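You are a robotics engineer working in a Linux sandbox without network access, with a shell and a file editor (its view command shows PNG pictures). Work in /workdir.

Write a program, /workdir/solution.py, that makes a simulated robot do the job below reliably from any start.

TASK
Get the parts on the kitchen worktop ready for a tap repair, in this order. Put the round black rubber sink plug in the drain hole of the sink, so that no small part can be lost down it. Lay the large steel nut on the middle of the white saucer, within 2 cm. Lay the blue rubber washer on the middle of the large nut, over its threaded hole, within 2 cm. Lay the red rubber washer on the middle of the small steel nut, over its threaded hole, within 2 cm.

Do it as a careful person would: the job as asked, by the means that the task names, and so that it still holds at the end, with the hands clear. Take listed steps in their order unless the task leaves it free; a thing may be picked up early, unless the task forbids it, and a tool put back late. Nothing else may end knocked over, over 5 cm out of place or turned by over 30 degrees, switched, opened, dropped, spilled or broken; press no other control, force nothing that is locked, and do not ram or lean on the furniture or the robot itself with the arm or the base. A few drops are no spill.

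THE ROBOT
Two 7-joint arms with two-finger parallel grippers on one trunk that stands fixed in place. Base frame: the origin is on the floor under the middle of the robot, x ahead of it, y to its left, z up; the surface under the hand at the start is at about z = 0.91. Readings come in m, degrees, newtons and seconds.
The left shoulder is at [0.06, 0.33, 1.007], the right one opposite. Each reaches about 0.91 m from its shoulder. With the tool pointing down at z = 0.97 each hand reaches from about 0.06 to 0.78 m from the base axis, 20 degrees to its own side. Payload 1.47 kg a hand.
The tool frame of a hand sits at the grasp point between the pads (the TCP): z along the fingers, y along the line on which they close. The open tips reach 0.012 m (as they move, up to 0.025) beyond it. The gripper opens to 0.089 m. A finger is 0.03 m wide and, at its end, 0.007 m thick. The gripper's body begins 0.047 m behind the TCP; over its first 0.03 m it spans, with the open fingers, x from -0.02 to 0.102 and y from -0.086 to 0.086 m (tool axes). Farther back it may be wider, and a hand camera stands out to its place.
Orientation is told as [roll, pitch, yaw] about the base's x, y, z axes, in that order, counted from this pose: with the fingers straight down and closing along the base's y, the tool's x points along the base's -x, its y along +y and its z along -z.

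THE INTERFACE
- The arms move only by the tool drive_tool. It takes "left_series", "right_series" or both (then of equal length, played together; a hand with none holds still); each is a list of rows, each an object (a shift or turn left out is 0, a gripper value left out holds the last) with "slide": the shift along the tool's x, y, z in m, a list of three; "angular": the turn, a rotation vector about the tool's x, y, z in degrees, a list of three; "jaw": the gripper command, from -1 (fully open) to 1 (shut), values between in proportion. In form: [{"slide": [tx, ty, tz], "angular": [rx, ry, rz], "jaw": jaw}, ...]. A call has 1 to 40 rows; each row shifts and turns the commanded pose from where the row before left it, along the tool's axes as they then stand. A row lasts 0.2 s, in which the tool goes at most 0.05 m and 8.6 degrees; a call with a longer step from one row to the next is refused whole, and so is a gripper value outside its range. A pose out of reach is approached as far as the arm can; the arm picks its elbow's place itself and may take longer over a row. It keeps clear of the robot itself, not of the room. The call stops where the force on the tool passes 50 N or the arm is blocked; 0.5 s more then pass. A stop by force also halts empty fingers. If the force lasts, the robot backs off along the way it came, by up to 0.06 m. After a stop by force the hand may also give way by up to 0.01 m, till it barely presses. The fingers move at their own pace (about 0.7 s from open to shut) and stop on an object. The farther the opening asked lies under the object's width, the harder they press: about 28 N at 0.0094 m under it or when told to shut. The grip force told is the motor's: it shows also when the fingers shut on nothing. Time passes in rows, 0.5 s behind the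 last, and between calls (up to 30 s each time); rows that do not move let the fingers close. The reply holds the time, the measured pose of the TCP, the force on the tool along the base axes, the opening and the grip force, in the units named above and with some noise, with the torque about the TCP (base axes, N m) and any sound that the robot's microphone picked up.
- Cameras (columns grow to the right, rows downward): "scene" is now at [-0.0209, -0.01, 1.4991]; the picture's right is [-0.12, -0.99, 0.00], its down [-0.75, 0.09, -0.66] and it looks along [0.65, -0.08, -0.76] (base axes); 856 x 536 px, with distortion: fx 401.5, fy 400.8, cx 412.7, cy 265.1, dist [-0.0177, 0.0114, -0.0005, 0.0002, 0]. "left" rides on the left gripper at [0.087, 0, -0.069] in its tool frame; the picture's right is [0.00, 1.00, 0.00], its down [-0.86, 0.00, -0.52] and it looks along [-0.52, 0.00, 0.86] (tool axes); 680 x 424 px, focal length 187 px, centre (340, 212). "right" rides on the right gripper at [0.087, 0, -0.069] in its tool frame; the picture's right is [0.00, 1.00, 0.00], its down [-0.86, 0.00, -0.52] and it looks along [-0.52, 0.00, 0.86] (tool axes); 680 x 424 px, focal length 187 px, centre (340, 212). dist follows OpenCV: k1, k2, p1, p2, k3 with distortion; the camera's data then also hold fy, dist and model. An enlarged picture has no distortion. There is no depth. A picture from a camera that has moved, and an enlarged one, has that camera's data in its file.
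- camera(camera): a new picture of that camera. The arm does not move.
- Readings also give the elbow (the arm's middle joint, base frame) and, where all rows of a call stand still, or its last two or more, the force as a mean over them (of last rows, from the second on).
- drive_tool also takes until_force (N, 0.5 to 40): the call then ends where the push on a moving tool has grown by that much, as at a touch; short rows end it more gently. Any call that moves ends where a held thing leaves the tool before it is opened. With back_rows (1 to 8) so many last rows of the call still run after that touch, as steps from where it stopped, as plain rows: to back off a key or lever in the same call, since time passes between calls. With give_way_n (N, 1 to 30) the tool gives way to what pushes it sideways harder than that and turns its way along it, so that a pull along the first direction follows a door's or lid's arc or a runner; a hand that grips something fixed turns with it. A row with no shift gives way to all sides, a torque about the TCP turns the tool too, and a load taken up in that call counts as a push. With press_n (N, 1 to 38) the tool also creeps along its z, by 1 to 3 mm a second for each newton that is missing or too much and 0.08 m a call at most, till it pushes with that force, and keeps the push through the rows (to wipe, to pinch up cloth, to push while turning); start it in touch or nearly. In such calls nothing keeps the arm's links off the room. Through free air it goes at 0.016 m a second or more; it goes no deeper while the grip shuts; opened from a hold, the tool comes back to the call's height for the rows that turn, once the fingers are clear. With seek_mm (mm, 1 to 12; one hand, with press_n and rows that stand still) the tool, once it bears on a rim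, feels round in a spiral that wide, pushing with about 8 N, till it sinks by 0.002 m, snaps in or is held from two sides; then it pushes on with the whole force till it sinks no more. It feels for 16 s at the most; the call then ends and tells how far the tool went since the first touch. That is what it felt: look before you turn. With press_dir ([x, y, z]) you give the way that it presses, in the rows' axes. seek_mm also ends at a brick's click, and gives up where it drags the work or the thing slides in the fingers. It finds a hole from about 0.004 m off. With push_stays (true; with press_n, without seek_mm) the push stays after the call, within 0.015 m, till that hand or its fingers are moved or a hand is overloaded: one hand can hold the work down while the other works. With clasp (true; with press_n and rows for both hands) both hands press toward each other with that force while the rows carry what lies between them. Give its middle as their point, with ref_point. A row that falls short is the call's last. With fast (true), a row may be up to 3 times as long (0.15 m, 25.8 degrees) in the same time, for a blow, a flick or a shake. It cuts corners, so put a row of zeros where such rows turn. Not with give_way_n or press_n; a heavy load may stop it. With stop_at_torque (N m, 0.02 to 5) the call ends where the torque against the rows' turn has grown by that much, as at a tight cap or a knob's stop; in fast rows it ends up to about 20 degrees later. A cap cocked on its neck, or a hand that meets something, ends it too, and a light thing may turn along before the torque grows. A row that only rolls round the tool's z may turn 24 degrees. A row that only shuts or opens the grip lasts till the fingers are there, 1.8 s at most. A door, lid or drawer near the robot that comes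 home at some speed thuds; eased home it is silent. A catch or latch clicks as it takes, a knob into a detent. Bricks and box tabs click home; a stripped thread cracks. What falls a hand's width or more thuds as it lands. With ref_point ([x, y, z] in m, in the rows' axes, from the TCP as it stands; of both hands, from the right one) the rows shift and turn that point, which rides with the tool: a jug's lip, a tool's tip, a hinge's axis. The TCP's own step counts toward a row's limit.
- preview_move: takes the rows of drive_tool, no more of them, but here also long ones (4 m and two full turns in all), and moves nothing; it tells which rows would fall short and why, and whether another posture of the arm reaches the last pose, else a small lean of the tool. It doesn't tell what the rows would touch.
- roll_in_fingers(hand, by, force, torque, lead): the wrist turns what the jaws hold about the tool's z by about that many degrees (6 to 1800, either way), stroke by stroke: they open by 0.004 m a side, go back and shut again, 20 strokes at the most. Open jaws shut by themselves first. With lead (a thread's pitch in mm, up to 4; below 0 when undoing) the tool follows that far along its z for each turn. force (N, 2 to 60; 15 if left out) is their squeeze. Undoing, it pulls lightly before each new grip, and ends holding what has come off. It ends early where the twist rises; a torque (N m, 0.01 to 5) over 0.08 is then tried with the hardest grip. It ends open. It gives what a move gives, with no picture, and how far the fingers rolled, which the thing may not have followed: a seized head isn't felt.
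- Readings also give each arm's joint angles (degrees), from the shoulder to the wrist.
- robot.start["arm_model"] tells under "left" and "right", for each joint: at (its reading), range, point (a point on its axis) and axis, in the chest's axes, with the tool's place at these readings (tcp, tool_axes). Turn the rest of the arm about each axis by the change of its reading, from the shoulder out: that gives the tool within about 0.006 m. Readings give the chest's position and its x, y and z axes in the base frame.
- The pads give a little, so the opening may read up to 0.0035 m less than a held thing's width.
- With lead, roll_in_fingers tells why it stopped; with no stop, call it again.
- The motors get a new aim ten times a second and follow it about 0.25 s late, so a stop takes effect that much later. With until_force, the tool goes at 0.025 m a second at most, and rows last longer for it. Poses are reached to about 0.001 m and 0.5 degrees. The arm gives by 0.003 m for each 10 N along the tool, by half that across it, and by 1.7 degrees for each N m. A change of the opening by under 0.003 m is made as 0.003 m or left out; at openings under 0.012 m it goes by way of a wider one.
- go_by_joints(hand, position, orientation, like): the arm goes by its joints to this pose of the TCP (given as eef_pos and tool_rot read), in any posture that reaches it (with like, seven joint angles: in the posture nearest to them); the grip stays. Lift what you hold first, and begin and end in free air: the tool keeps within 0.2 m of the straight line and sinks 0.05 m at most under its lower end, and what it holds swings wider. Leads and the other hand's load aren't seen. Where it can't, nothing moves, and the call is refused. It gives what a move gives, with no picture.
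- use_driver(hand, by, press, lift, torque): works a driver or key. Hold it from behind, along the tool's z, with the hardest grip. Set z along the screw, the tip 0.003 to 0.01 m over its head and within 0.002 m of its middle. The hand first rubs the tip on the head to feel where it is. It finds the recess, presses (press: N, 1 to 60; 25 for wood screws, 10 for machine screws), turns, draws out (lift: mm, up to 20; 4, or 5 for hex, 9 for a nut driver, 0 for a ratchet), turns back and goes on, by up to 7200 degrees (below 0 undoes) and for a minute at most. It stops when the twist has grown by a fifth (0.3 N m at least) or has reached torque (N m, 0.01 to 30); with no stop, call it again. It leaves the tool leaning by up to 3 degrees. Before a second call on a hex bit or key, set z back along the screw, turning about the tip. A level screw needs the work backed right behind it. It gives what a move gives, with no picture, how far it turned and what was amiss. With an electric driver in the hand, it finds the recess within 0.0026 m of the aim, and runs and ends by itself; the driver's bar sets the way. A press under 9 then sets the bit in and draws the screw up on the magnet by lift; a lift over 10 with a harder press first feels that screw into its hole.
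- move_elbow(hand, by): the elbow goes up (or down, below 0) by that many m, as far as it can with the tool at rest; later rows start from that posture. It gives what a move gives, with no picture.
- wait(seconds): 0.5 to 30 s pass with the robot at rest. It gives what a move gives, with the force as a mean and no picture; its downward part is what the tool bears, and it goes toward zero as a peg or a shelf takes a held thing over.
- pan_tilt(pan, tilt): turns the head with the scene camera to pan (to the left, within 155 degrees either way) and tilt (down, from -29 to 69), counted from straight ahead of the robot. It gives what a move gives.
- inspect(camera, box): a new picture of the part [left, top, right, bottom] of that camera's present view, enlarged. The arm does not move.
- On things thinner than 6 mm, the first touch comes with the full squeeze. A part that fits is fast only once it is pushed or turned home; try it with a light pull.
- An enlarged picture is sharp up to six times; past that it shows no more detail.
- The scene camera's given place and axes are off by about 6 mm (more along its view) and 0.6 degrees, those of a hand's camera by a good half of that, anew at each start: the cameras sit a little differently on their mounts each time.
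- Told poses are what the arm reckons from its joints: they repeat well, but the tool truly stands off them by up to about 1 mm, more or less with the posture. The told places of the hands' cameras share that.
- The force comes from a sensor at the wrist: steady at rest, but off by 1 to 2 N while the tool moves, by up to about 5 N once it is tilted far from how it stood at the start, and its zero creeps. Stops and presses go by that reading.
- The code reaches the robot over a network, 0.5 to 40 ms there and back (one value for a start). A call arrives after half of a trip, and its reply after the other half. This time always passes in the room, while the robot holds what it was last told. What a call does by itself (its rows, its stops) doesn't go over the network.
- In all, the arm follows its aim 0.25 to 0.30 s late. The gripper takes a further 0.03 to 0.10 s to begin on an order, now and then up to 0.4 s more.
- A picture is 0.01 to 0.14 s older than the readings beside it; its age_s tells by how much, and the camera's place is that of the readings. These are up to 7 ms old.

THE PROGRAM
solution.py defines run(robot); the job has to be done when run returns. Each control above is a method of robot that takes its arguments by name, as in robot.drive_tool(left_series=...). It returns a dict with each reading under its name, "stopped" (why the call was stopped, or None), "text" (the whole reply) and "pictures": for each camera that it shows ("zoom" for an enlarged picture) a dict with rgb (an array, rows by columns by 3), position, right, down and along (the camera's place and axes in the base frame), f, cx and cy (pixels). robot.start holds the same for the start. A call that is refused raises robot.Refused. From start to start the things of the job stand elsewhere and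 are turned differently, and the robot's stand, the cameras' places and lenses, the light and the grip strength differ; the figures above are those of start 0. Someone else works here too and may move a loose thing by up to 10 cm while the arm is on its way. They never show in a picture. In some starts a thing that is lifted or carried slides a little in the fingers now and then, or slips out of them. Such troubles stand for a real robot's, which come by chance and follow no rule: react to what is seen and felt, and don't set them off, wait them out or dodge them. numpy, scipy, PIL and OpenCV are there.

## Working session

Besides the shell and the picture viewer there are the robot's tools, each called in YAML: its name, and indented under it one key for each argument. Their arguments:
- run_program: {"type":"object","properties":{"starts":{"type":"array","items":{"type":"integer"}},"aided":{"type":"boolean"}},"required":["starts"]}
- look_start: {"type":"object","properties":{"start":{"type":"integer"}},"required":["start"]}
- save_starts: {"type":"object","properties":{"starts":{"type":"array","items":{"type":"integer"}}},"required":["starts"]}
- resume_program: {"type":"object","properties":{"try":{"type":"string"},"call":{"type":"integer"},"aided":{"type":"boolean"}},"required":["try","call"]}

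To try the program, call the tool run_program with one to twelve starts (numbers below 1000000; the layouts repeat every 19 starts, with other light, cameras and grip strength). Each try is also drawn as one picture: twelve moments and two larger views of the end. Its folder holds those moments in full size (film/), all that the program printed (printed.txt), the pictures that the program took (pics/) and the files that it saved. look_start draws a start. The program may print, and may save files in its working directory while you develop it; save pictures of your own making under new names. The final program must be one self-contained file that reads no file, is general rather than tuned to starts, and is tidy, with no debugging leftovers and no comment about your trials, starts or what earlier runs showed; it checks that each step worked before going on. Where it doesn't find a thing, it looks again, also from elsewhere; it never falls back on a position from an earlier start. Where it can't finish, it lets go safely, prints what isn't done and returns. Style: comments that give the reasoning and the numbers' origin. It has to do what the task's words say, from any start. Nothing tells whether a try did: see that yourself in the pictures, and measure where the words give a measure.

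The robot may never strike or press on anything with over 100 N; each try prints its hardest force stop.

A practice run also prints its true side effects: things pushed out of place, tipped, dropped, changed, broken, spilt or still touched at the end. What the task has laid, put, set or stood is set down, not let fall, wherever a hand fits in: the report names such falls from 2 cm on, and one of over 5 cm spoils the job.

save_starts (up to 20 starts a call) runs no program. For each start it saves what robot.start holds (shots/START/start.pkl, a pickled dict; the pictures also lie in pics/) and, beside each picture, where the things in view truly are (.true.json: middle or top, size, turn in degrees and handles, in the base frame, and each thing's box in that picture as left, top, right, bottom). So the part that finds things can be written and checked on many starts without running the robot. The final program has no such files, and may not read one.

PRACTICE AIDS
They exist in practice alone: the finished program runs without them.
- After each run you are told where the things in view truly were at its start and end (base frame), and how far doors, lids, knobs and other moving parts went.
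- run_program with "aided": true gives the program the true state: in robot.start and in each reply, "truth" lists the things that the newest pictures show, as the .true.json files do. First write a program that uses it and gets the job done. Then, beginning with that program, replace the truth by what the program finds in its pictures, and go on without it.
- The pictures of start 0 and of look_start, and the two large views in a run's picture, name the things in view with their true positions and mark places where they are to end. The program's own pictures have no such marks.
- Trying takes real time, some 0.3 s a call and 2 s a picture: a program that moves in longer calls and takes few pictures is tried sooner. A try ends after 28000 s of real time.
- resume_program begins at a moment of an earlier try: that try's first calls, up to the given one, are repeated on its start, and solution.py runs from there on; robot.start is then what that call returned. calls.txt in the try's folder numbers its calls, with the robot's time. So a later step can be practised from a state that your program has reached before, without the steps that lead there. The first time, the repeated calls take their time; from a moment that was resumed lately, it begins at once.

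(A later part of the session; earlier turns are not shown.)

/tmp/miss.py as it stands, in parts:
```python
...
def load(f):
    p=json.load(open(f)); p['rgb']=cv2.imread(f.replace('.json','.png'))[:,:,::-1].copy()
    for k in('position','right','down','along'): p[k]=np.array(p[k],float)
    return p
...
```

View /workdir/runs/034_start271/film.png

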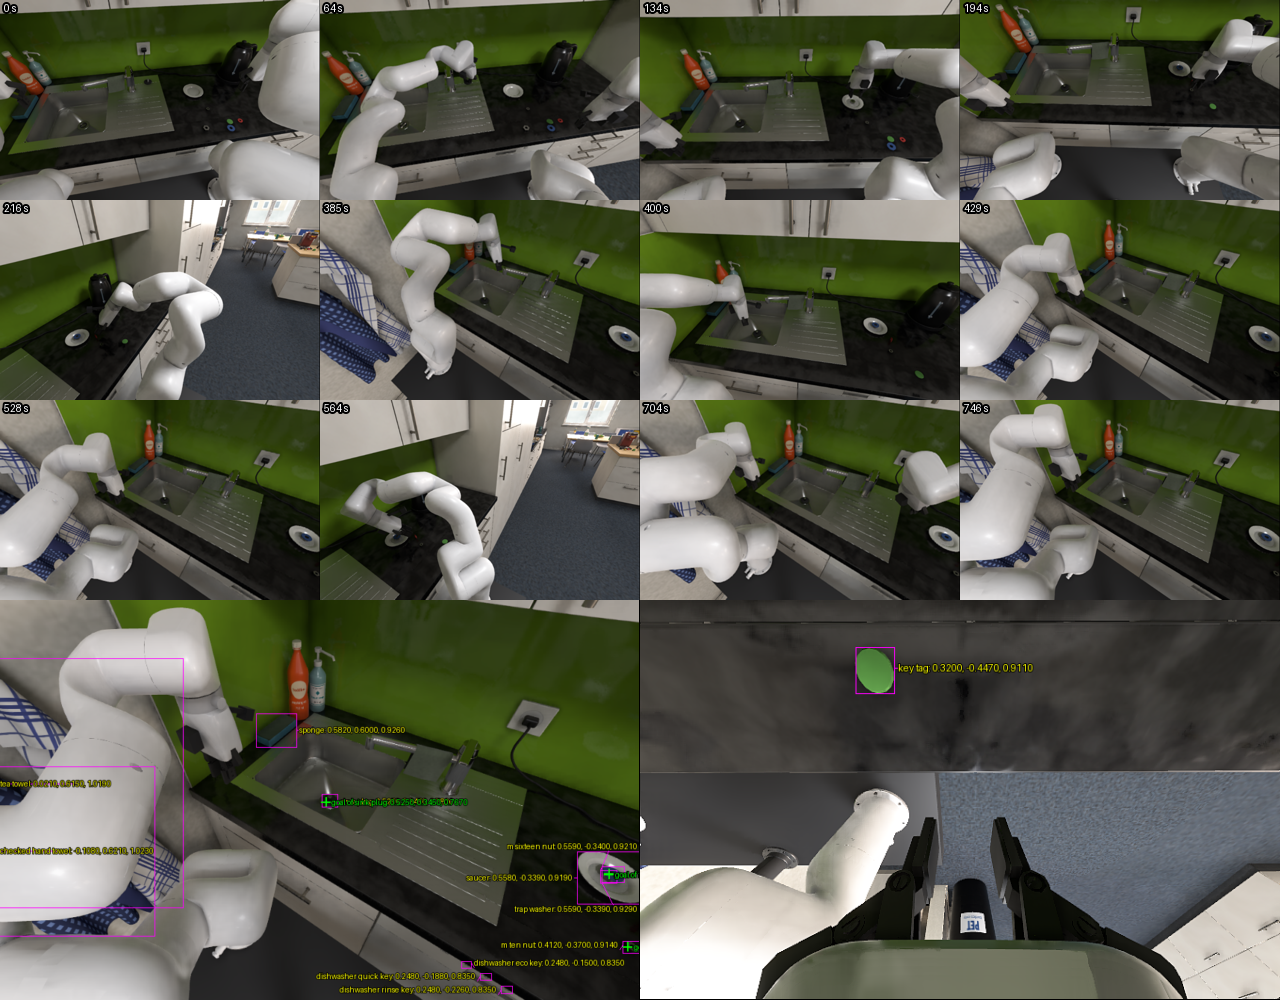

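```bash
cd /workdir/runs/034_start271; cat > /tmp/tl.py <<'E'
import cv2,numpy as np,glob,json,sys
def tile(fs,out,cols=3,w=420):
    ims=[]
    for f in fs:
        im=cv2.imread(f); im=cv2.resize(im,(w,int(w*424/680)),interpolation=cv2.INTER_AREA)
        im=(255*(im/255)**0.7).astype(np.uint8)
        cv2.putText(im,f.split('/')[-1][:-4],(4,16),0,.5,(0,255,255),1); ims.append(im)
        j=json.load(open(f[:-4]+'.json')); print(f,np.round(j['position'],3),np.round(j['along'],2),round(j['f']))
    while len(ims)%cols: ims.append(ims[0]*0)
    cv2.imwrite(out,np.vstack([np.hstack(ims[i:i+cols]) for i in range(0,len(ims),cols)]))
tile([glob.glob(f'{sys.argv[1]}/pics/{int(n):03d}_*.png')[0] for n in sys.argv[2:]],'/workdir/dev/t.png')
E
python3 /tmp/tl.py . 130 141 143 144 145 147 149 150 151
```

```text
./pics/130_zoom.png [ 0.4   -0.524  1.046] [-0.5   0.13 -0.86] 814
./pics/141_zoom.png [ 0.477 -0.395  1.052] [-0.51  0.11 -0.85] 714
./pics/143_zoom.png [ 0.477 -0.377  1.053] [-0.52  0.05 -0.85] 706
./pics/144_zoom.png [ 0.477 -0.378  1.053] [-0.52  0.06 -0.85] 706
./pics/145_zoom.png [ 0.477 -0.378  1.053] [-0.52  0.06 -0.85] 1114
./pics/147_zoom.png [ 0.493 -0.379  1.044] [-0.52  0.06 -0.85] 187
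./pics/149_scene.png [-0.038 -0.054  1.502] [ 0.53 -0.44 -0.73] 380
./pics/150_zoom.png [-0.038 -0.054  1.502] [ 0.53 -0.44 -0.73] 2210
./pics/151_zoom.png [ 0.493 -0.379  1.044] [-0.52  0.06 -0.85] 198
```

View /workdir/dev/t.png

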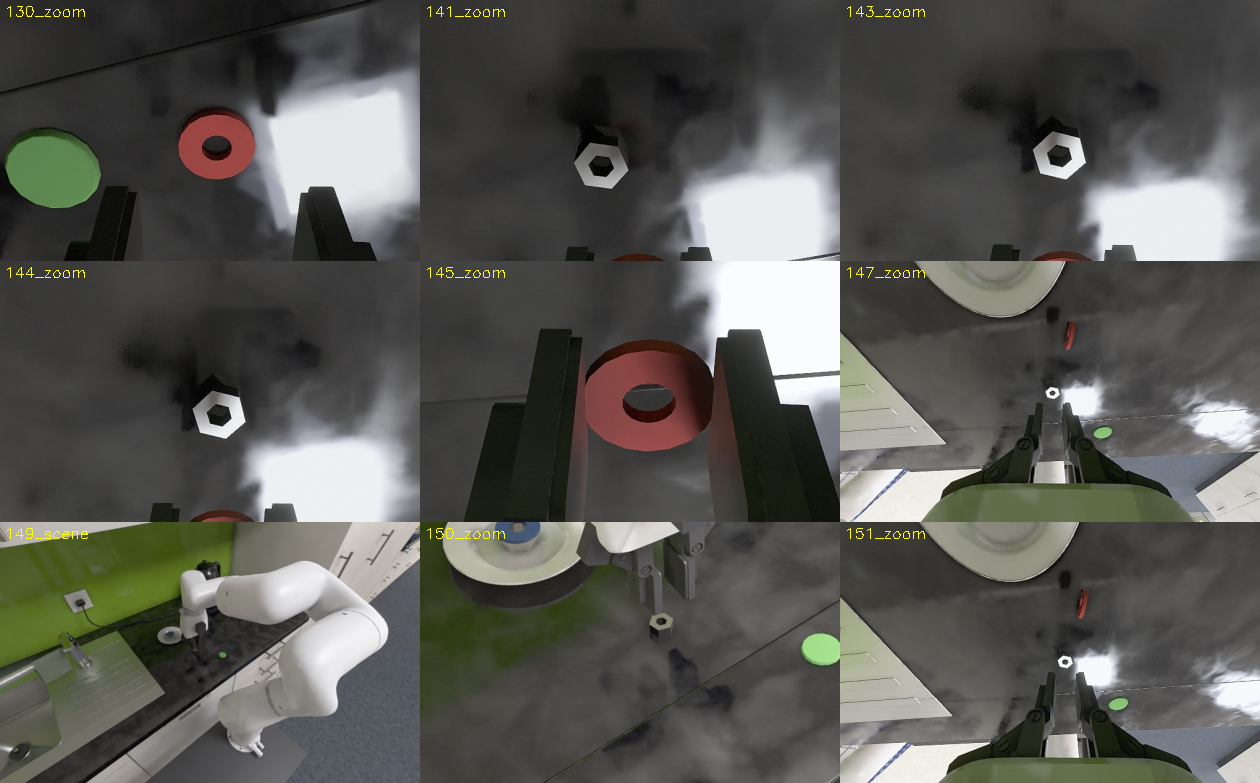

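```bash
cd /workdir; ls; wc -l src/*.py solution.py
```

```text
dev
pics
runs
shots
solution.py
src
start0
    53 src/00_head.py
   116 src/10_room.py
   278 src/20_arm.py
   164 src/30_hand.py
   160 src/40_things.py
   209 src/50_vision.py
   593 src/60_job.py
  1573 solution.py
  3146 total
```

```bash
cd /workdir; cat src/60_job.py
```

```text
# --------------------------------------------------------------------------------------------------
# The job
# --------------------------------------------------------------------------------------------------

SINK_RANGE = np.array([0.55, 0.3]), 0.9         # middle and reach of where a sink could be worked at
PATCHES = (                                     # of the counter, from the drain; the likeliest first
    (-0.13, -0.65), (-0.13, -0.92), (0.07, -0.37), (0.2, -0.25), (0.14, -0.68),
    (0.2, -0.44), (-0.15, -0.35), (0.0, 0.0), (-0.13, -1.15),
)
PATCH_REACH = 0.17
FREE_SPOTS = [(x, y) for x in (-0.14, -0.06) for y in (-0.26, -0.34, -0.42, -0.58, -0.66, -0.74, -0.82)]
ATTEMPTS = 10                                   # for one step
ASKEW = 12 * DEG                                # a level thing is seen to lean by up to 7 degrees
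TURNED_OVER = -40 * DEG                         # tilted back any further, the camera meets the worktop
PLUG_PUSH = 12                                  # N, with which the plug is pressed on to the drain

Hold = namedtuple("Hold", "hand kind tilt foot")    # the foot is in the tool's axes


class Job:
    def __init__(self, robot):
        self.robot = robot
        self.readings = dict(robot.start)
        self.scene = robot.start["pictures"]["scene"]       # the head's present view
        self.kitchen = Kitchen()
        self.hands = left, right = [Hand(robot, self.readings, name, self.kitchen) for name in HANDS]
        left.other, right.other = right, left
        self.known = {}         # kind: its latest sighting
        self.lost = {}          # kind: where it was last, if it has been moved and is not yet laid
        self.mistaken = []      # (kind, foot) that a close look did not bear out
        self.missed = []        # (foot, heading) where a grasp, or the look before it, failed
        self.done = []          # the steps
        self.held = None        # a Hold while something is in the fingers

    # Taking pictures ------------------------------------------------------------------------------

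    def enlarge(self, camera, view, point, reach):
        """An enlarged picture of what lies within reach of the point in the camera's present view."""
        rows, columns = view["rgb"].shape[:2]
        u, v = project(view, point + reach * np.array([(1, 0, 0), (-1, 0, 0), (0, 1, 0), (0, -1, 0)]))
        share = np.clip(max(np.ptp(u) / columns, np.ptp(v) / rows), 1 / 6, 1)
        left = np.clip((u.min() + u.max() - share * columns) / 2, 0, (1 - share) * columns)
        top = np.clip((v.min() + v.max() - share * rows) / 2, 0, (1 - share) * rows)
        box = [int(edge) for edge in (left, top, left + share * columns, top + share * rows)]
        return self.robot.inspect(camera=camera, box=box)["pictures"]["zoom"]

    def hand_view(self, hand, point, reach):
        x, y, z = hand.axes.T
        cos, sin = np.cos(CAMERA_SQUINT), np.sin(CAMERA_SQUINT)
        view = {**self.robot.start["pictures"][hand.name], "position": hand.eye,
                "right": y, "down": -cos * x - sin * z, "along": cos * z - sin * x}
        picture = self.enlarge(hand.name, view, point, reach)
        return {**picture, "position": picture["position"] + hand.axes @ hand.camera_error}

    def calibrate(self, hand):
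        """Place a hand's camera by its empty fingers, unless they have been seen against a bright ground."""
        if hand.camera_fit < 0.6:
            picture = self.hand_view(hand, hand.position + 0.015 * hand.axes[:, 2], 0.035)
            error, fit = camera_error(picture, hand.position, hand.axes, hand.opening)
            if fit > hand.camera_fit:
                hand.camera_error, hand.camera_fit = hand.camera_error + error, fit

    def turn_head(self, point):
        x, y, z = point - self.robot.start["pictures"]["scene"]["position"]
        self.robot.pan_tilt(pan=float(np.arctan2(y, x) / DEG),
                            tilt=float(min(np.arctan2(-z, np.hypot(x, y)) / DEG, 69)))
        self.scene = self.robot.camera(camera="scene")["pictures"]["scene"]
        return self.scene

    def head_view(self, point, reach):
        """An enlarged picture from the head, which turns only if the point is far off its axis."""
        offset = point - self.scene["position"]
        if offset @ self.scene["along"] < np.cos(20 * DEG) * np.linalg.norm(offset):
            self.turn_head(point)
        return self.enlarge("scene", self.scene, point, reach)

    def go_and_see(self, point, swing=0):
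        """Take a hand to where its camera has the point in sight, swung round it from straight behind."""
        poses = np.array([[*point, heading * DEG, tilt * DEG, 0] for heading in range(0, 360, 20)
                          for tilt in (0, 20, 40, 55)] * 2)
        axes = tool_axes(poses)
        # The line of sight passes 20 degrees above the fingers, through the free half of the picture.
        sight = axes @ (-np.sin(10 * DEG), 0, np.cos(10 * DEG))
        eyes = point - np.repeat((0.3, 0.22), len(poses) // 2)[:, None] * sight
        poses[:, :3] = eyes - axes @ CAMERA_IN_TOOL
        merits = []
        for hand in self.hands:
            x, y, _ = point - hand.arm.shoulder
            liking = (0.05 * self.kitchen.share_in_sight(eyes, point) - 0.005 * poses[:, 4]
                      + 0.008 * np.cos(poses[:, 3] - np.arctan2(y, x) - swing * DEG)
                      - 0.03 * np.hypot(x, y) - 0.012 * hand.parked)
            merits.append(merit(hand.planner(alone=True).rate(poses[:, None]), liking))
        hand, merits = max(zip(self.hands, merits), key=lambda pair: pair[1].max())
        hand.other.park()
        hand.travel(poses[:, None], merits)
        return hand

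    def views(self, places, reach):
        """Pictures of these places: first those that need no arm to move, then from several sides."""
        for place in places:
            for hand in self.hands:
                if not hand.parked and np.linalg.norm(hand.position - place) < 0.2:
                    yield self.hand_view(hand, place, reach), place
            yield self.head_view(place, reach), place
        for swing in (0, 70, -70):
            for place in places:
                with suppress(Setback):
                    yield self.hand_view(self.go_and_see(place, swing), place, reach), place
            self.mistaken.clear()

    # Keeping track of the things ------------------------------------------------------------------

    def on_surface(self, xy):
        return np.array([*xy[:2], self.kitchen.surface(xy)])

    def ground(self, kind, points):
        """Height of what is under these points; a thing that is carried may get on to the saucer or a nut."""
        height = self.kitchen.surface(points)
        for other, sighting in self.known.items():
            if kind.grasp and other.top and other is not kind:
                distance = np.linalg.norm(points[..., :2] - sighting.foot[:2], axis=-1)
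                height = np.maximum(height, sighting.foot[2] + np.interp(distance, *other.top, right=-1))
        return height

    def settle(self, kind, eye, guess):
        """The guess, moved along the line of sight till it comes to rest; if askew, on its lowest edge."""
        ray = guess.foot - eye
        heights = np.arange(BASIN_Z, min(eye[2], WORKTOP_Z + 0.04), 0.0005)[::-1]
        feet = guess.foot + np.outer(heights - guess.foot[2], ray / ray[2])
        edge = kind.radius * guess.axes @ np.cross(guess.lean, UP) / (guess.tilt + 1e-9)
        rest = self.ground(kind, feet + edge) - edge[2]
        if guess.tilt < ASKEW:
            rest = np.maximum(rest, self.ground(kind, feet))
        return replace(guess, foot=feet[np.argmax(heights < rest + 0.0003)])

    def doubt(self, kind, sighting):
        """A thing comes to rest as low as it can; a lean that would hold it higher is unlikely."""
        if kind is TIPPED_PLUG:                 # face on it looks alike at many leans, so the last one stays
            return 0.15 * np.linalg.norm(sighting.lean - self.known.get(kind, sighting).lean)
        leans = np.vstack([sighting.lean, leans_round(kind, np.zeros(3), 10 * DEG, 5)])
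        underside = np.vstack([polygon(share * kind.radius, 16) for share in (0.4, 0.65, 0.9)])
        offsets = underside @ Rotation.from_rotvec(leans).as_matrix().swapaxes(1, 2)[:, :2]
        heights = (self.ground(kind, sighting.foot + offsets) - offsets[..., 2]).max(1)
        return 0.22 * (heights[0] - heights.min()) / kind.radius

    def sight(self, picture, kind, around, reach):
        """Look for a resting thing in a picture. One that has been handled may lie askew."""
        askew = kind is TIPPED_PLUG or kind.grasp and kind in self.lost
        return spot(picture, kind, around, reach, partial(self.settle, kind, picture["position"]),
                    partial(self.doubt, kind) if askew else None)

    def scan(self, picture, around, reach, kinds):
        """Note those of these things that a picture shows, but no part of the robot that looks like one."""
        body = np.vstack([hand.balls() for hand in self.hands])
        eye = np.array(picture["position"])
        for kind in kinds:
            sighting = self.sight(picture, kind, around, reach)
            if sighting is None or any(other is kind and np.linalg.norm(foot - sighting.foot) < 0.02
                                       for other, foot in self.mistaken):
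                continue
            start = eye + 0.04 * (sighting.foot - eye) / np.linalg.norm(sighting.foot - eye)
            if (from_line(body[:, :3], start, sighting.foot) > body[:, 3]).all():
                self.known[kind] = sighting

    def lying_about(self):
        """The loose things that are neither held nor laid where they belong."""
        laid = [step.kind for step in self.done]
        return [kind for kind in LOOSE if kind not in laid and not (self.held and self.held.kind is kind)]

    def find(self, kind):
        """The thing's sighting; if there is none, it is searched for, first round where it was last."""
            places = [self.on_surface(self.kitchen.origin[:2] + patch) for patch in PATCHES]
            if kind in self.lost:
                last = self.on_surface(self.lost[kind])
                places = [last] + sorted(places, key=lambda place: np.linalg.norm(place - last))
            elif kind is PLUG:
                places.sort(key=lambda place: place[2] != SHEET_Z)
            for picture, place in self.views(places, PATCH_REACH):
                self.scan(picture, place, PATCH_REACH, [k for k in self.lying_about() if k not in self.known])
                if kind in self.known:
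                    break
                if kind is PLUG and kind in self.lost:
                    self.scan(picture, place, PATCH_REACH, [TIPPED_PLUG])
                    if TIPPED_PLUG in self.known:
                        raise Setback("the sink plug lies on its back")
            else:
                raise NotFound(f"the {kind.name} was not found")
        return self.known[kind]

    def forget(self, kind, place):
        """Note that a thing is somewhere round this place, which undoes the step that laid it."""
        self.known.pop(kind, None)
        self.lost[kind] = place
        self.done = [step for step in self.done if step.kind is not kind]

    def look_closely(self, hand, kind):
        """Renew the sightings of a thing under the hand and of its neighbours, and return its own."""
        around = self.known[kind].foot
        picture = self.hand_view(hand, around, max(0.05, kind.radius + 0.02))
        sighting = (self.sight(picture, kind, around, 0.03)
                    or self.sight(self.hand_view(hand, around, 0.2), kind, around, 0.13))
        if sighting is None:
            self.mistaken.append((kind, around))
            self.forget(kind, around)
            raise Setback(f"the {kind.name} is not where it was seen")
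        self.known[kind] = sighting
        self.scan(picture, self.on_surface(around), 0.06, [k for k in self.lying_about() if k is not kind])
        return sighting

    def look_at_held(self):
        """See where the thing is in the fingers, as it may have slid; its size tells its distance."""
        hand, kind, _, foot = self.held
        around = hand.position + hand.axes @ foot
        picture = self.hand_view(hand, around, kind.radius + 0.015)
        sighting = spot(picture, kind, around, 0.018, leeway=0.11)
        if sighting is not None:
            seen = picture["position"] + (sighting.foot - picture["position"]) / sighting.size
            self.held = self.held._replace(foot=(seen - hand.position) @ hand.axes)

    # Picking up -----------------------------------------------------------------------------------

    def rate(self, planner, kind, place, stances, held=None):
        """Room of approaches to a place, with the furniture and with the things that lie beside it."""
        options = approaches(kind, place, stances, held)
        neighbours = [(other, sighting) for other, sighting in self.known.items() if other is not kind
                      and sighting.foot[2] + other.height > place.foot[2] - 0.002
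                      and np.linalg.norm(sighting.foot[:2] - place.foot[:2]) > other.radius]
        beside = finger_room(options[:, -1], kind.grasp.opening, neighbours)
        # Brushing past a loose thing is bad, but no reason to give up.
        return np.minimum(planner.rate(options), np.maximum(beside, LEAST_ROOM + 0.001 * np.exp(beside)))

    def held_up(self, kind, stances):
        """By what share of a thing's height the sink's sheet, the saucer or a nut may hold the tips up."""
        tips = fingertips(approaches(kind, self.known[kind], stances)[:, -1], kind.grasp)
        ground = self.ground(kind, tips + np.insert(polygon(0.002, 6), 2, 0, axis=1)[:, None, None]).max(0)
        return np.maximum(ground - tips[..., 2] + kind.grasp.gap, 0).max(1) / kind.height

    @staticmethod
    def ease(hand, foot, stances):
        """Liking for headings that keep the wrist unwound, and for few turns of it."""
        x, y, _ = foot - hand.arm.shoulder
        return 0.002 * np.cos(stances[:, 0] - np.arctan2(y, x)) + 0.001 * np.cos(stances[:, 0] - hand.pose[3])

    def grasps(self, hand, kind, seat):
        """Stances in which a hand might take a thing, and their merits."""
        grasp, thing = kind.grasp, self.known[kind]
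        planner = hand.planner(grasp.opening, alone=True)
        at_seat = self.rate(planner, kind, seat, all_stances(HEADINGS, grasp.tilts))
        at_seat = at_seat.reshape(len(grasp.tilts), -1).max(1)

        def judge(stances):
            room = self.rate(planner, kind, thing, stances)
            later = np.interp(stances[:, 1] / DEG, grasp.tilts, at_seat)
            # A grasp that does not fit at the seat costs a stop on the way and a second grasp.
            cost = np.where(later >= 1.5 * LEAST_ROOM, 0.4 * (AMPLE_ROOM - later), 0.012)
< truncated lines 257-298 >
...   least = min(LEAST_ROOM, self.rate(hand.planner(), kind, thing, stance)[0] - 0.001)
            most = self.held_up(kind, stance)[0] + 0.4
            self.calibrate(hand)
            for look in range(3):
                try:
                    before, thing = thing, self.look_closely(hand, kind)
                except Setback:
                    self.missed.append((thing.foot, stance[0, 0]))
                    raise
                stance, shift = squared(kind, thing, stance), np.linalg.norm(thing.foot - before.foot)
                if (shift > 0.025 or self.rate(hand.planner(), kind, thing, stance)[0] < least
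                        or self.held_up(kind, stance)[0] > most):
                    break
                if look and shift < 0.003:
                    return hand, stance
                hand.go(approaches(kind, thing, stance)[0, 0])
        raise Setback(f"no hand could be lined up with the {kind.name}")

    def pick(self, kind, seat):
        grasp = kind.grasp
        hand, stance = self.hover_over(kind, seat)
        if self.on_slope(kind):
            self.sweep_in(hand, kind)
            hand, stance = self.hover_over(kind, seat)
        hover, _, near, _ = approaches(kind, self.known[kind], stance)[0]
        hand.go(near)
        # Beside a washer that lies on a nut the fingertips touch nothing, and stop 0.004 under it.
        bottom = near[2] - FEEL - grasp.gap - 0.004
        hand.feel_down(near[2] - bottom)
        if grasp.narrowed:
            hand.set_opening(grasp.narrowed)
            hand.feel_down(hand.aim[2] - bottom)
        if grasp.gap:
            hand.go(shifted(hand.aim, grasp.gap * UP))
        hand.set_opening(grasp.width - grasp.squeeze)
        if hand.holding and abs(hand.opening - grasp.width) < 0.005:
            self.take_up(hand, kind, stance)
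        else:
            hand.set_opening(grasp.opening)
        hand.go(near)
        hand.go(hover)
        if not self.held:
            self.missed.append((self.known[kind].foot, stance[0, 0]))
            raise Setback(f"the fingers missed the {kind.name}")

    def on_slope(self, kind):
        """Whether a washer lies snug on the saucer's slope, where the fingertips cannot get at its edge."""
        foot = self.known[kind].foot
        return (kind in (BLUE_WASHER, RED_WASHER) and SAUCER in self.known
                and 0.027 < self.off_middle(kind, SAUCER) < SAUCER.radius       # too far out for its floor
                and foot[2] < self.ground(kind, foot) + 0.005)                  # and not propped on the nut

    def sweep_in(self, hand, kind):
        """Push a washer down the slope to the saucer's floor, with a corner of the shut fingers."""
        middle, distance = self.known[SAUCER].foot, self.off_middle(kind, SAUCER)
        outward = (self.known[kind].foot - middle) * (1, 1, 0) / distance
        (_, inner, outer), (_, low, high) = SAUCER.top
        slope = (high - low) / (outer - inner)
        # The corner runs 0.001 over the slope, and the rest of the fingertips is raised off it.
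        ends = np.array([[distance + kind.radius + 0.008], [inner - 0.001]])
        corners = middle + ends * outward + (low + 0.001 + slope * (ends - inner)) * UP
        options = []
        for way in (1, -1):
            angles = np.arctan2(way * outward[1], way * outward[0]), way * (np.arctan(slope) + 5 * DEG), 0
            poses = np.column_stack([corners, [angles] * 2])
            poses[:, :3] -= tool_axes(poses) @ (-way * FINGER_WIDTH / 2, 0, tip_length(0))
            options.append([shifted(poses[0], 0.025 * UP), *poses, shifted(poses[1], HOVER * UP)])
        options = np.array(options)
        hand.set_opening(0)
        for pose in options[hand.travel(options, merit(hand.planner().rate(options), 0, TIGHT_ROOM)), 1:]:
            hand.go(pose)
        self.known[kind] = Sighting(corners[1] - kind.radius * outward)
        if LARGE_NUT in self.known and self.off_middle(LARGE_NUT, SAUCER) < inner:      # it gets pushed too
            self.look_closely(self.go_and_see(middle), LARGE_NUT)

    def take_up(self, hand, kind, stance):
        """Note that the hand holds the thing, which from now on counts as a part of it."""
        tilt, foot = stance[0, 1], foot_in_tool(kind, stance)[0]
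        if kind is TIPPED_PLUG:
            tilt, foot = TURNED_OVER, foot - 0.025 * upright(TURNED_OVER)       # the bottom of its rim
        self.held = Hold(hand, kind, tilt, foot)
        self.forget(kind, self.known[kind].foot)
        ring = np.insert(polygon(kind.radius - 0.009, 8), 2, 0.01, axis=1)
        centres = foot + ring @ tool_axes(np.array([0, 0, 0, 0, tilt, 0]))
        hand.load = np.insert(centres, 3, 0.008, axis=1)

    # Laying down ----------------------------------------------------------------------------------

    def fall(self, points):
        """How far a thing might fall from these points. The saucer, hard to pick from, counts as deep."""
        depth = self.kitchen.fall(points)
        if SAUCER in self.known:
            distance = np.linalg.norm(points[..., :2] - self.known[SAUCER].foot[:2], axis=-1)
            depth += np.interp(distance - SAUCER.radius, (0.02, 0.04), (0.15, 0))
        return depth

    def carry_to(self, seat, aside):
        """Bring the held thing over a seat; return the stance, or None if this grasp does not fit there."""
        hand, kind, tilt, foot = self.held
        stances = all_stances(np.arange(0, 360, 6), [tilt / DEG])
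        options = approaches(kind, seat, stances, foot)
        # Hovering a little short of the seat lets the camera see it past the held thing.
        options[:, 0, :2] -= aside * np.column_stack([np.cos(stances[:, 0]), np.sin(stances[:, 0])])
        planner = hand.planner(kind.grasp.opening, alone=True)
        room = np.minimum(self.rate(planner, kind, seat, stances, foot), planner.rate(options[:, :1]))
        merits = merit(room, self.ease(hand, seat.foot, stances))
        try:
            return stances[[hand.travel(options, merits, self.fall)]]
        except NoWay:
            return None

    def line_up(self, target):
        """Hover by the target, till two looks in a row agree; return the stance as carry_to does."""
        if target is DRAIN:                     # it cannot have moved since the survey
            return self.carry_to(self.seat(target), 0)
        aim = None
        for _ in range(6):
            seat = self.seat(target)
            arriving = aim is None or np.linalg.norm(seat.foot - aim.foot) > 0.012
            if arriving:
                aim, stance = seat, self.carry_to(seat, 0.022)
                if stance is None:
                    return None
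            self.look_closely(self.held.hand, target)
            if not arriving and np.linalg.norm(self.seat(target).foot - seat.foot) < 0.002:
                return stance
        raise Setback(f"the hand could not be lined up with the {target.name}")

    def lower(self, seat, stance, push=0):
        """Set the held thing down on a seat by touch, let go, and rise to where the camera sees it."""
        hand, kind, _, foot = self.held
        supposed = approaches(kind, seat, stance, foot)[0, -1]
        self.look_at_held()
        hover, halfway, near, down = approaches(kind, seat, stance, self.held.foot)[0]
        hand.go(halfway)
        hand.go(near)
        # Feeling ends short of the worktop, 0.008 lower, in case the small nut has just been moved away.
        touched = hand.feel_down(near[2] - min(down[2], supposed[2]) + 0.005)
        if touched and hand.holding:
            if push:
                hand.feel_down(0.008, push)
            hand.set_opening(kind.grasp.opening)
            self.known[kind] = replace(seat, turn=stance[0, 0] + 90 * DEG)
        if hand.holding:                        # it may sit higher than it seemed: feel deeper next time
            self.held = self.held._replace(foot=(seat.foot - hand.position) @ hand.axes)
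        else:
            self.let_go()
        hand.go(near)
        hand.go(hover)
            raise Setback(f"the {kind.name} did not come to rest where it was lowered")

    def let_go(self):
        hand, kind, _, _ = self.held
        self.held, hand.load = None, hand.load[:0]
        self.lost[kind] = hand.position

    def set_aside(self, toward):
        """Put the held thing on the free spot nearest to a point, where it is easy to take again."""
        spots = [self.on_surface(self.kitchen.origin[:2] + spot) for spot in FREE_SPOTS]
        for foot in sorted(spots, key=lambda spot: np.linalg.norm(spot - toward)):
            if all(np.linalg.norm(foot - s.foot) > k.radius + 0.05 for k, s in self.known.items()):
                stance = self.carry_to(Sighting(foot), 0)
                if stance is not None:
                    return self.lower(Sighting(foot), stance)
        raise Setback(f"there is no free spot for the {self.held.kind.name}")

    def turn_over(self):
        """Stand the tipped plug on its rim, leaning so far the other way that it comes to lie flat.

        Where the basin is too narrow for a steep grasp, it takes a second go, on the open worktop.
        """
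        plug = self.known[TIPPED_PLUG]
        for way in (1, -1):                     # from above, it looks alike leaning either way
            with reported():
                self.known[TIPPED_PLUG] = replace(plug, lean=way * plug.lean)
                self.pick(TIPPED_PLUG, self.seat(DRAIN))
                break
        self.known.pop(TIPPED_PLUG, None)
        self.forget(PLUG, plug.foot)
        if self.held:
            self.set_aside(self.held.hand.position)
            self.forget(PLUG, self.known.pop(TIPPED_PLUG).foot)

    def seat(self, target):
        return Sighting(self.find(target).foot + np.interp(0, *target.top) * UP)

    def off_middle(self, kind, target):
        return np.linalg.norm(self.known[kind].foot[:2] - self.known[target].foot[:2])

    def lay(self, step):
        """Try one step. It may end with the thing set aside for a better grasp."""
        kind, target, tolerance = step
        if TIPPED_PLUG in self.known:
            return self.turn_over()
        if not self.held:
            self.pick(kind, self.seat(target))
        hand, stance = self.held.hand, self.line_up(target)
        if stance is None:
            return self.set_aside(self.seat(target).foot)
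        if target is LARGE_NUT and SAUCER in self.known and self.off_middle(target, SAUCER) > 0.014:
            self.forget(target, self.known[target].foot)
            raise Setback("the large nut has left the middle of the saucer")
        self.lower(self.seat(target), stance, PLUG_PUSH if kind is PLUG else 0)
        if target is SAUCER:                    # a nut is now hidden, but was felt
            self.look_closely(hand, target)
        if self.look_closely(hand, kind).tilt > ASKEW:
            raise Setback(f"the {kind.name} lies askew on the {target.name}")
        if target is DRAIN:
            drain = self.known[DRAIN]
            self.known[DRAIN] = spot_flange(self.hand_view(hand, drain.foot, 0.06), drain, self.known[PLUG])
        off = self.off_middle(kind, target)
        if off > tolerance:
            raise Setback(f"the {kind.name} lies {off:.3f} m off the middle of the {target.name}")
        self.done.append(step)
        del self.lost[kind]
        print(f"The {kind.name} is on the {target.name}, {off:.3f} m from its middle.")

    # The course of the work -----------------------------------------------------------------------

    def locate_sink(self):
        """The drain's x and y to about 0.015, from all three cameras; in doubt, the head looks round."""
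        pictures = [self.robot.camera(camera=name)["pictures"][name] for name in HANDS]
        guesses = [spot_sink([*pictures, self.scene], *SINK_RANGE)]
        for y in (0.9, 0.3, -0.3):
            if max(guesses)[0] < 1.15:          # a sink in plain sight leads by about 1.3
                view = self.turn_head(np.array([SINK_RANGE[0][0], y, SHEET_Z]))
                guesses.append(spot_sink([*pictures, view], *SINK_RANGE))
        return max(guesses)[1]

    def survey(self):
        """Place the kitchen to about 0.002 by a close look at the drain, as the hands pass near the tap."""
        self.kitchen.origin[:2] = self.locate_sink()
        for hand in sorted(self.hands, key=lambda hand: hand.side * hand.position[1]):
            hand.park()
        guess = self.kitchen.origin + BASIN_Z * UP
        for swing in (0, -60, 60):
            hand = self.go_and_see(guess, swing)
            hand.set_opening(PLUG.grasp.opening)
            self.calibrate(hand)
            drain = spot(self.hand_view(hand, guess, 0.1), DRAIN, guess, 0.07)
            if drain is not None:
                self.known[DRAIN], self.kitchen.origin[:2] = drain, drain.foot[:2]
                self.kitchen.surveyed = True
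                return
        raise NotFound("the drain was not found")

    def put_down(self, keep_for=None):
        """After a setback: note that the held thing fell, or set it down unless its way is clear."""
        if self.held and self.held.hand.holding and not (keep_for and keep_for.kind is self.held.kind
                                                         and keep_for.target in self.known):
            with reported():
                self.set_aside(self.held.hand.position)
        if self.held and not self.held.hand.holding:
            self.let_go()

    def next_step(self):
        return next((step for step in STEPS if step not in self.done), None)

    def work(self):
        attempts = Counter()
        while (step := self.next_step()) and attempts[step] < ATTEMPTS:
            attempts[step] += 1
            try:
                if not self.kitchen.surveyed:
                    self.survey()
                self.lay(step)
            except (Setback, self.robot.Refused) as why:
                print(f"Setback: {why}.")
                # A search goes over the whole counter, so one more of them is enough.
                attempts[step] += 3 * isinstance(why, NotFound)
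                self.put_down(keep_for=self.next_step())

    def finish(self):
        """Leave nothing in the fingers, take the hands clear, and tell what is left undone."""
        self.put_down()
        if self.held:
            hand = self.held.hand
            with reported():
                hand.feel_down(hand.position[2] - self.kitchen.surface(hand.position))
                hand.set_opening(self.held.kind.grasp.opening)
                hand.go(shifted(hand.aim, HOVER * UP))
        for hand in self.hands:
            with reported():
                hand.park()
        for step in STEPS:
            if step not in self.done:
                print(f"Not done: the {step.kind.name} is not on the {step.target.name}.")


def run(robot):
    job = Job(robot)
    try:
        job.work()
    finally:
        job.finish()
```

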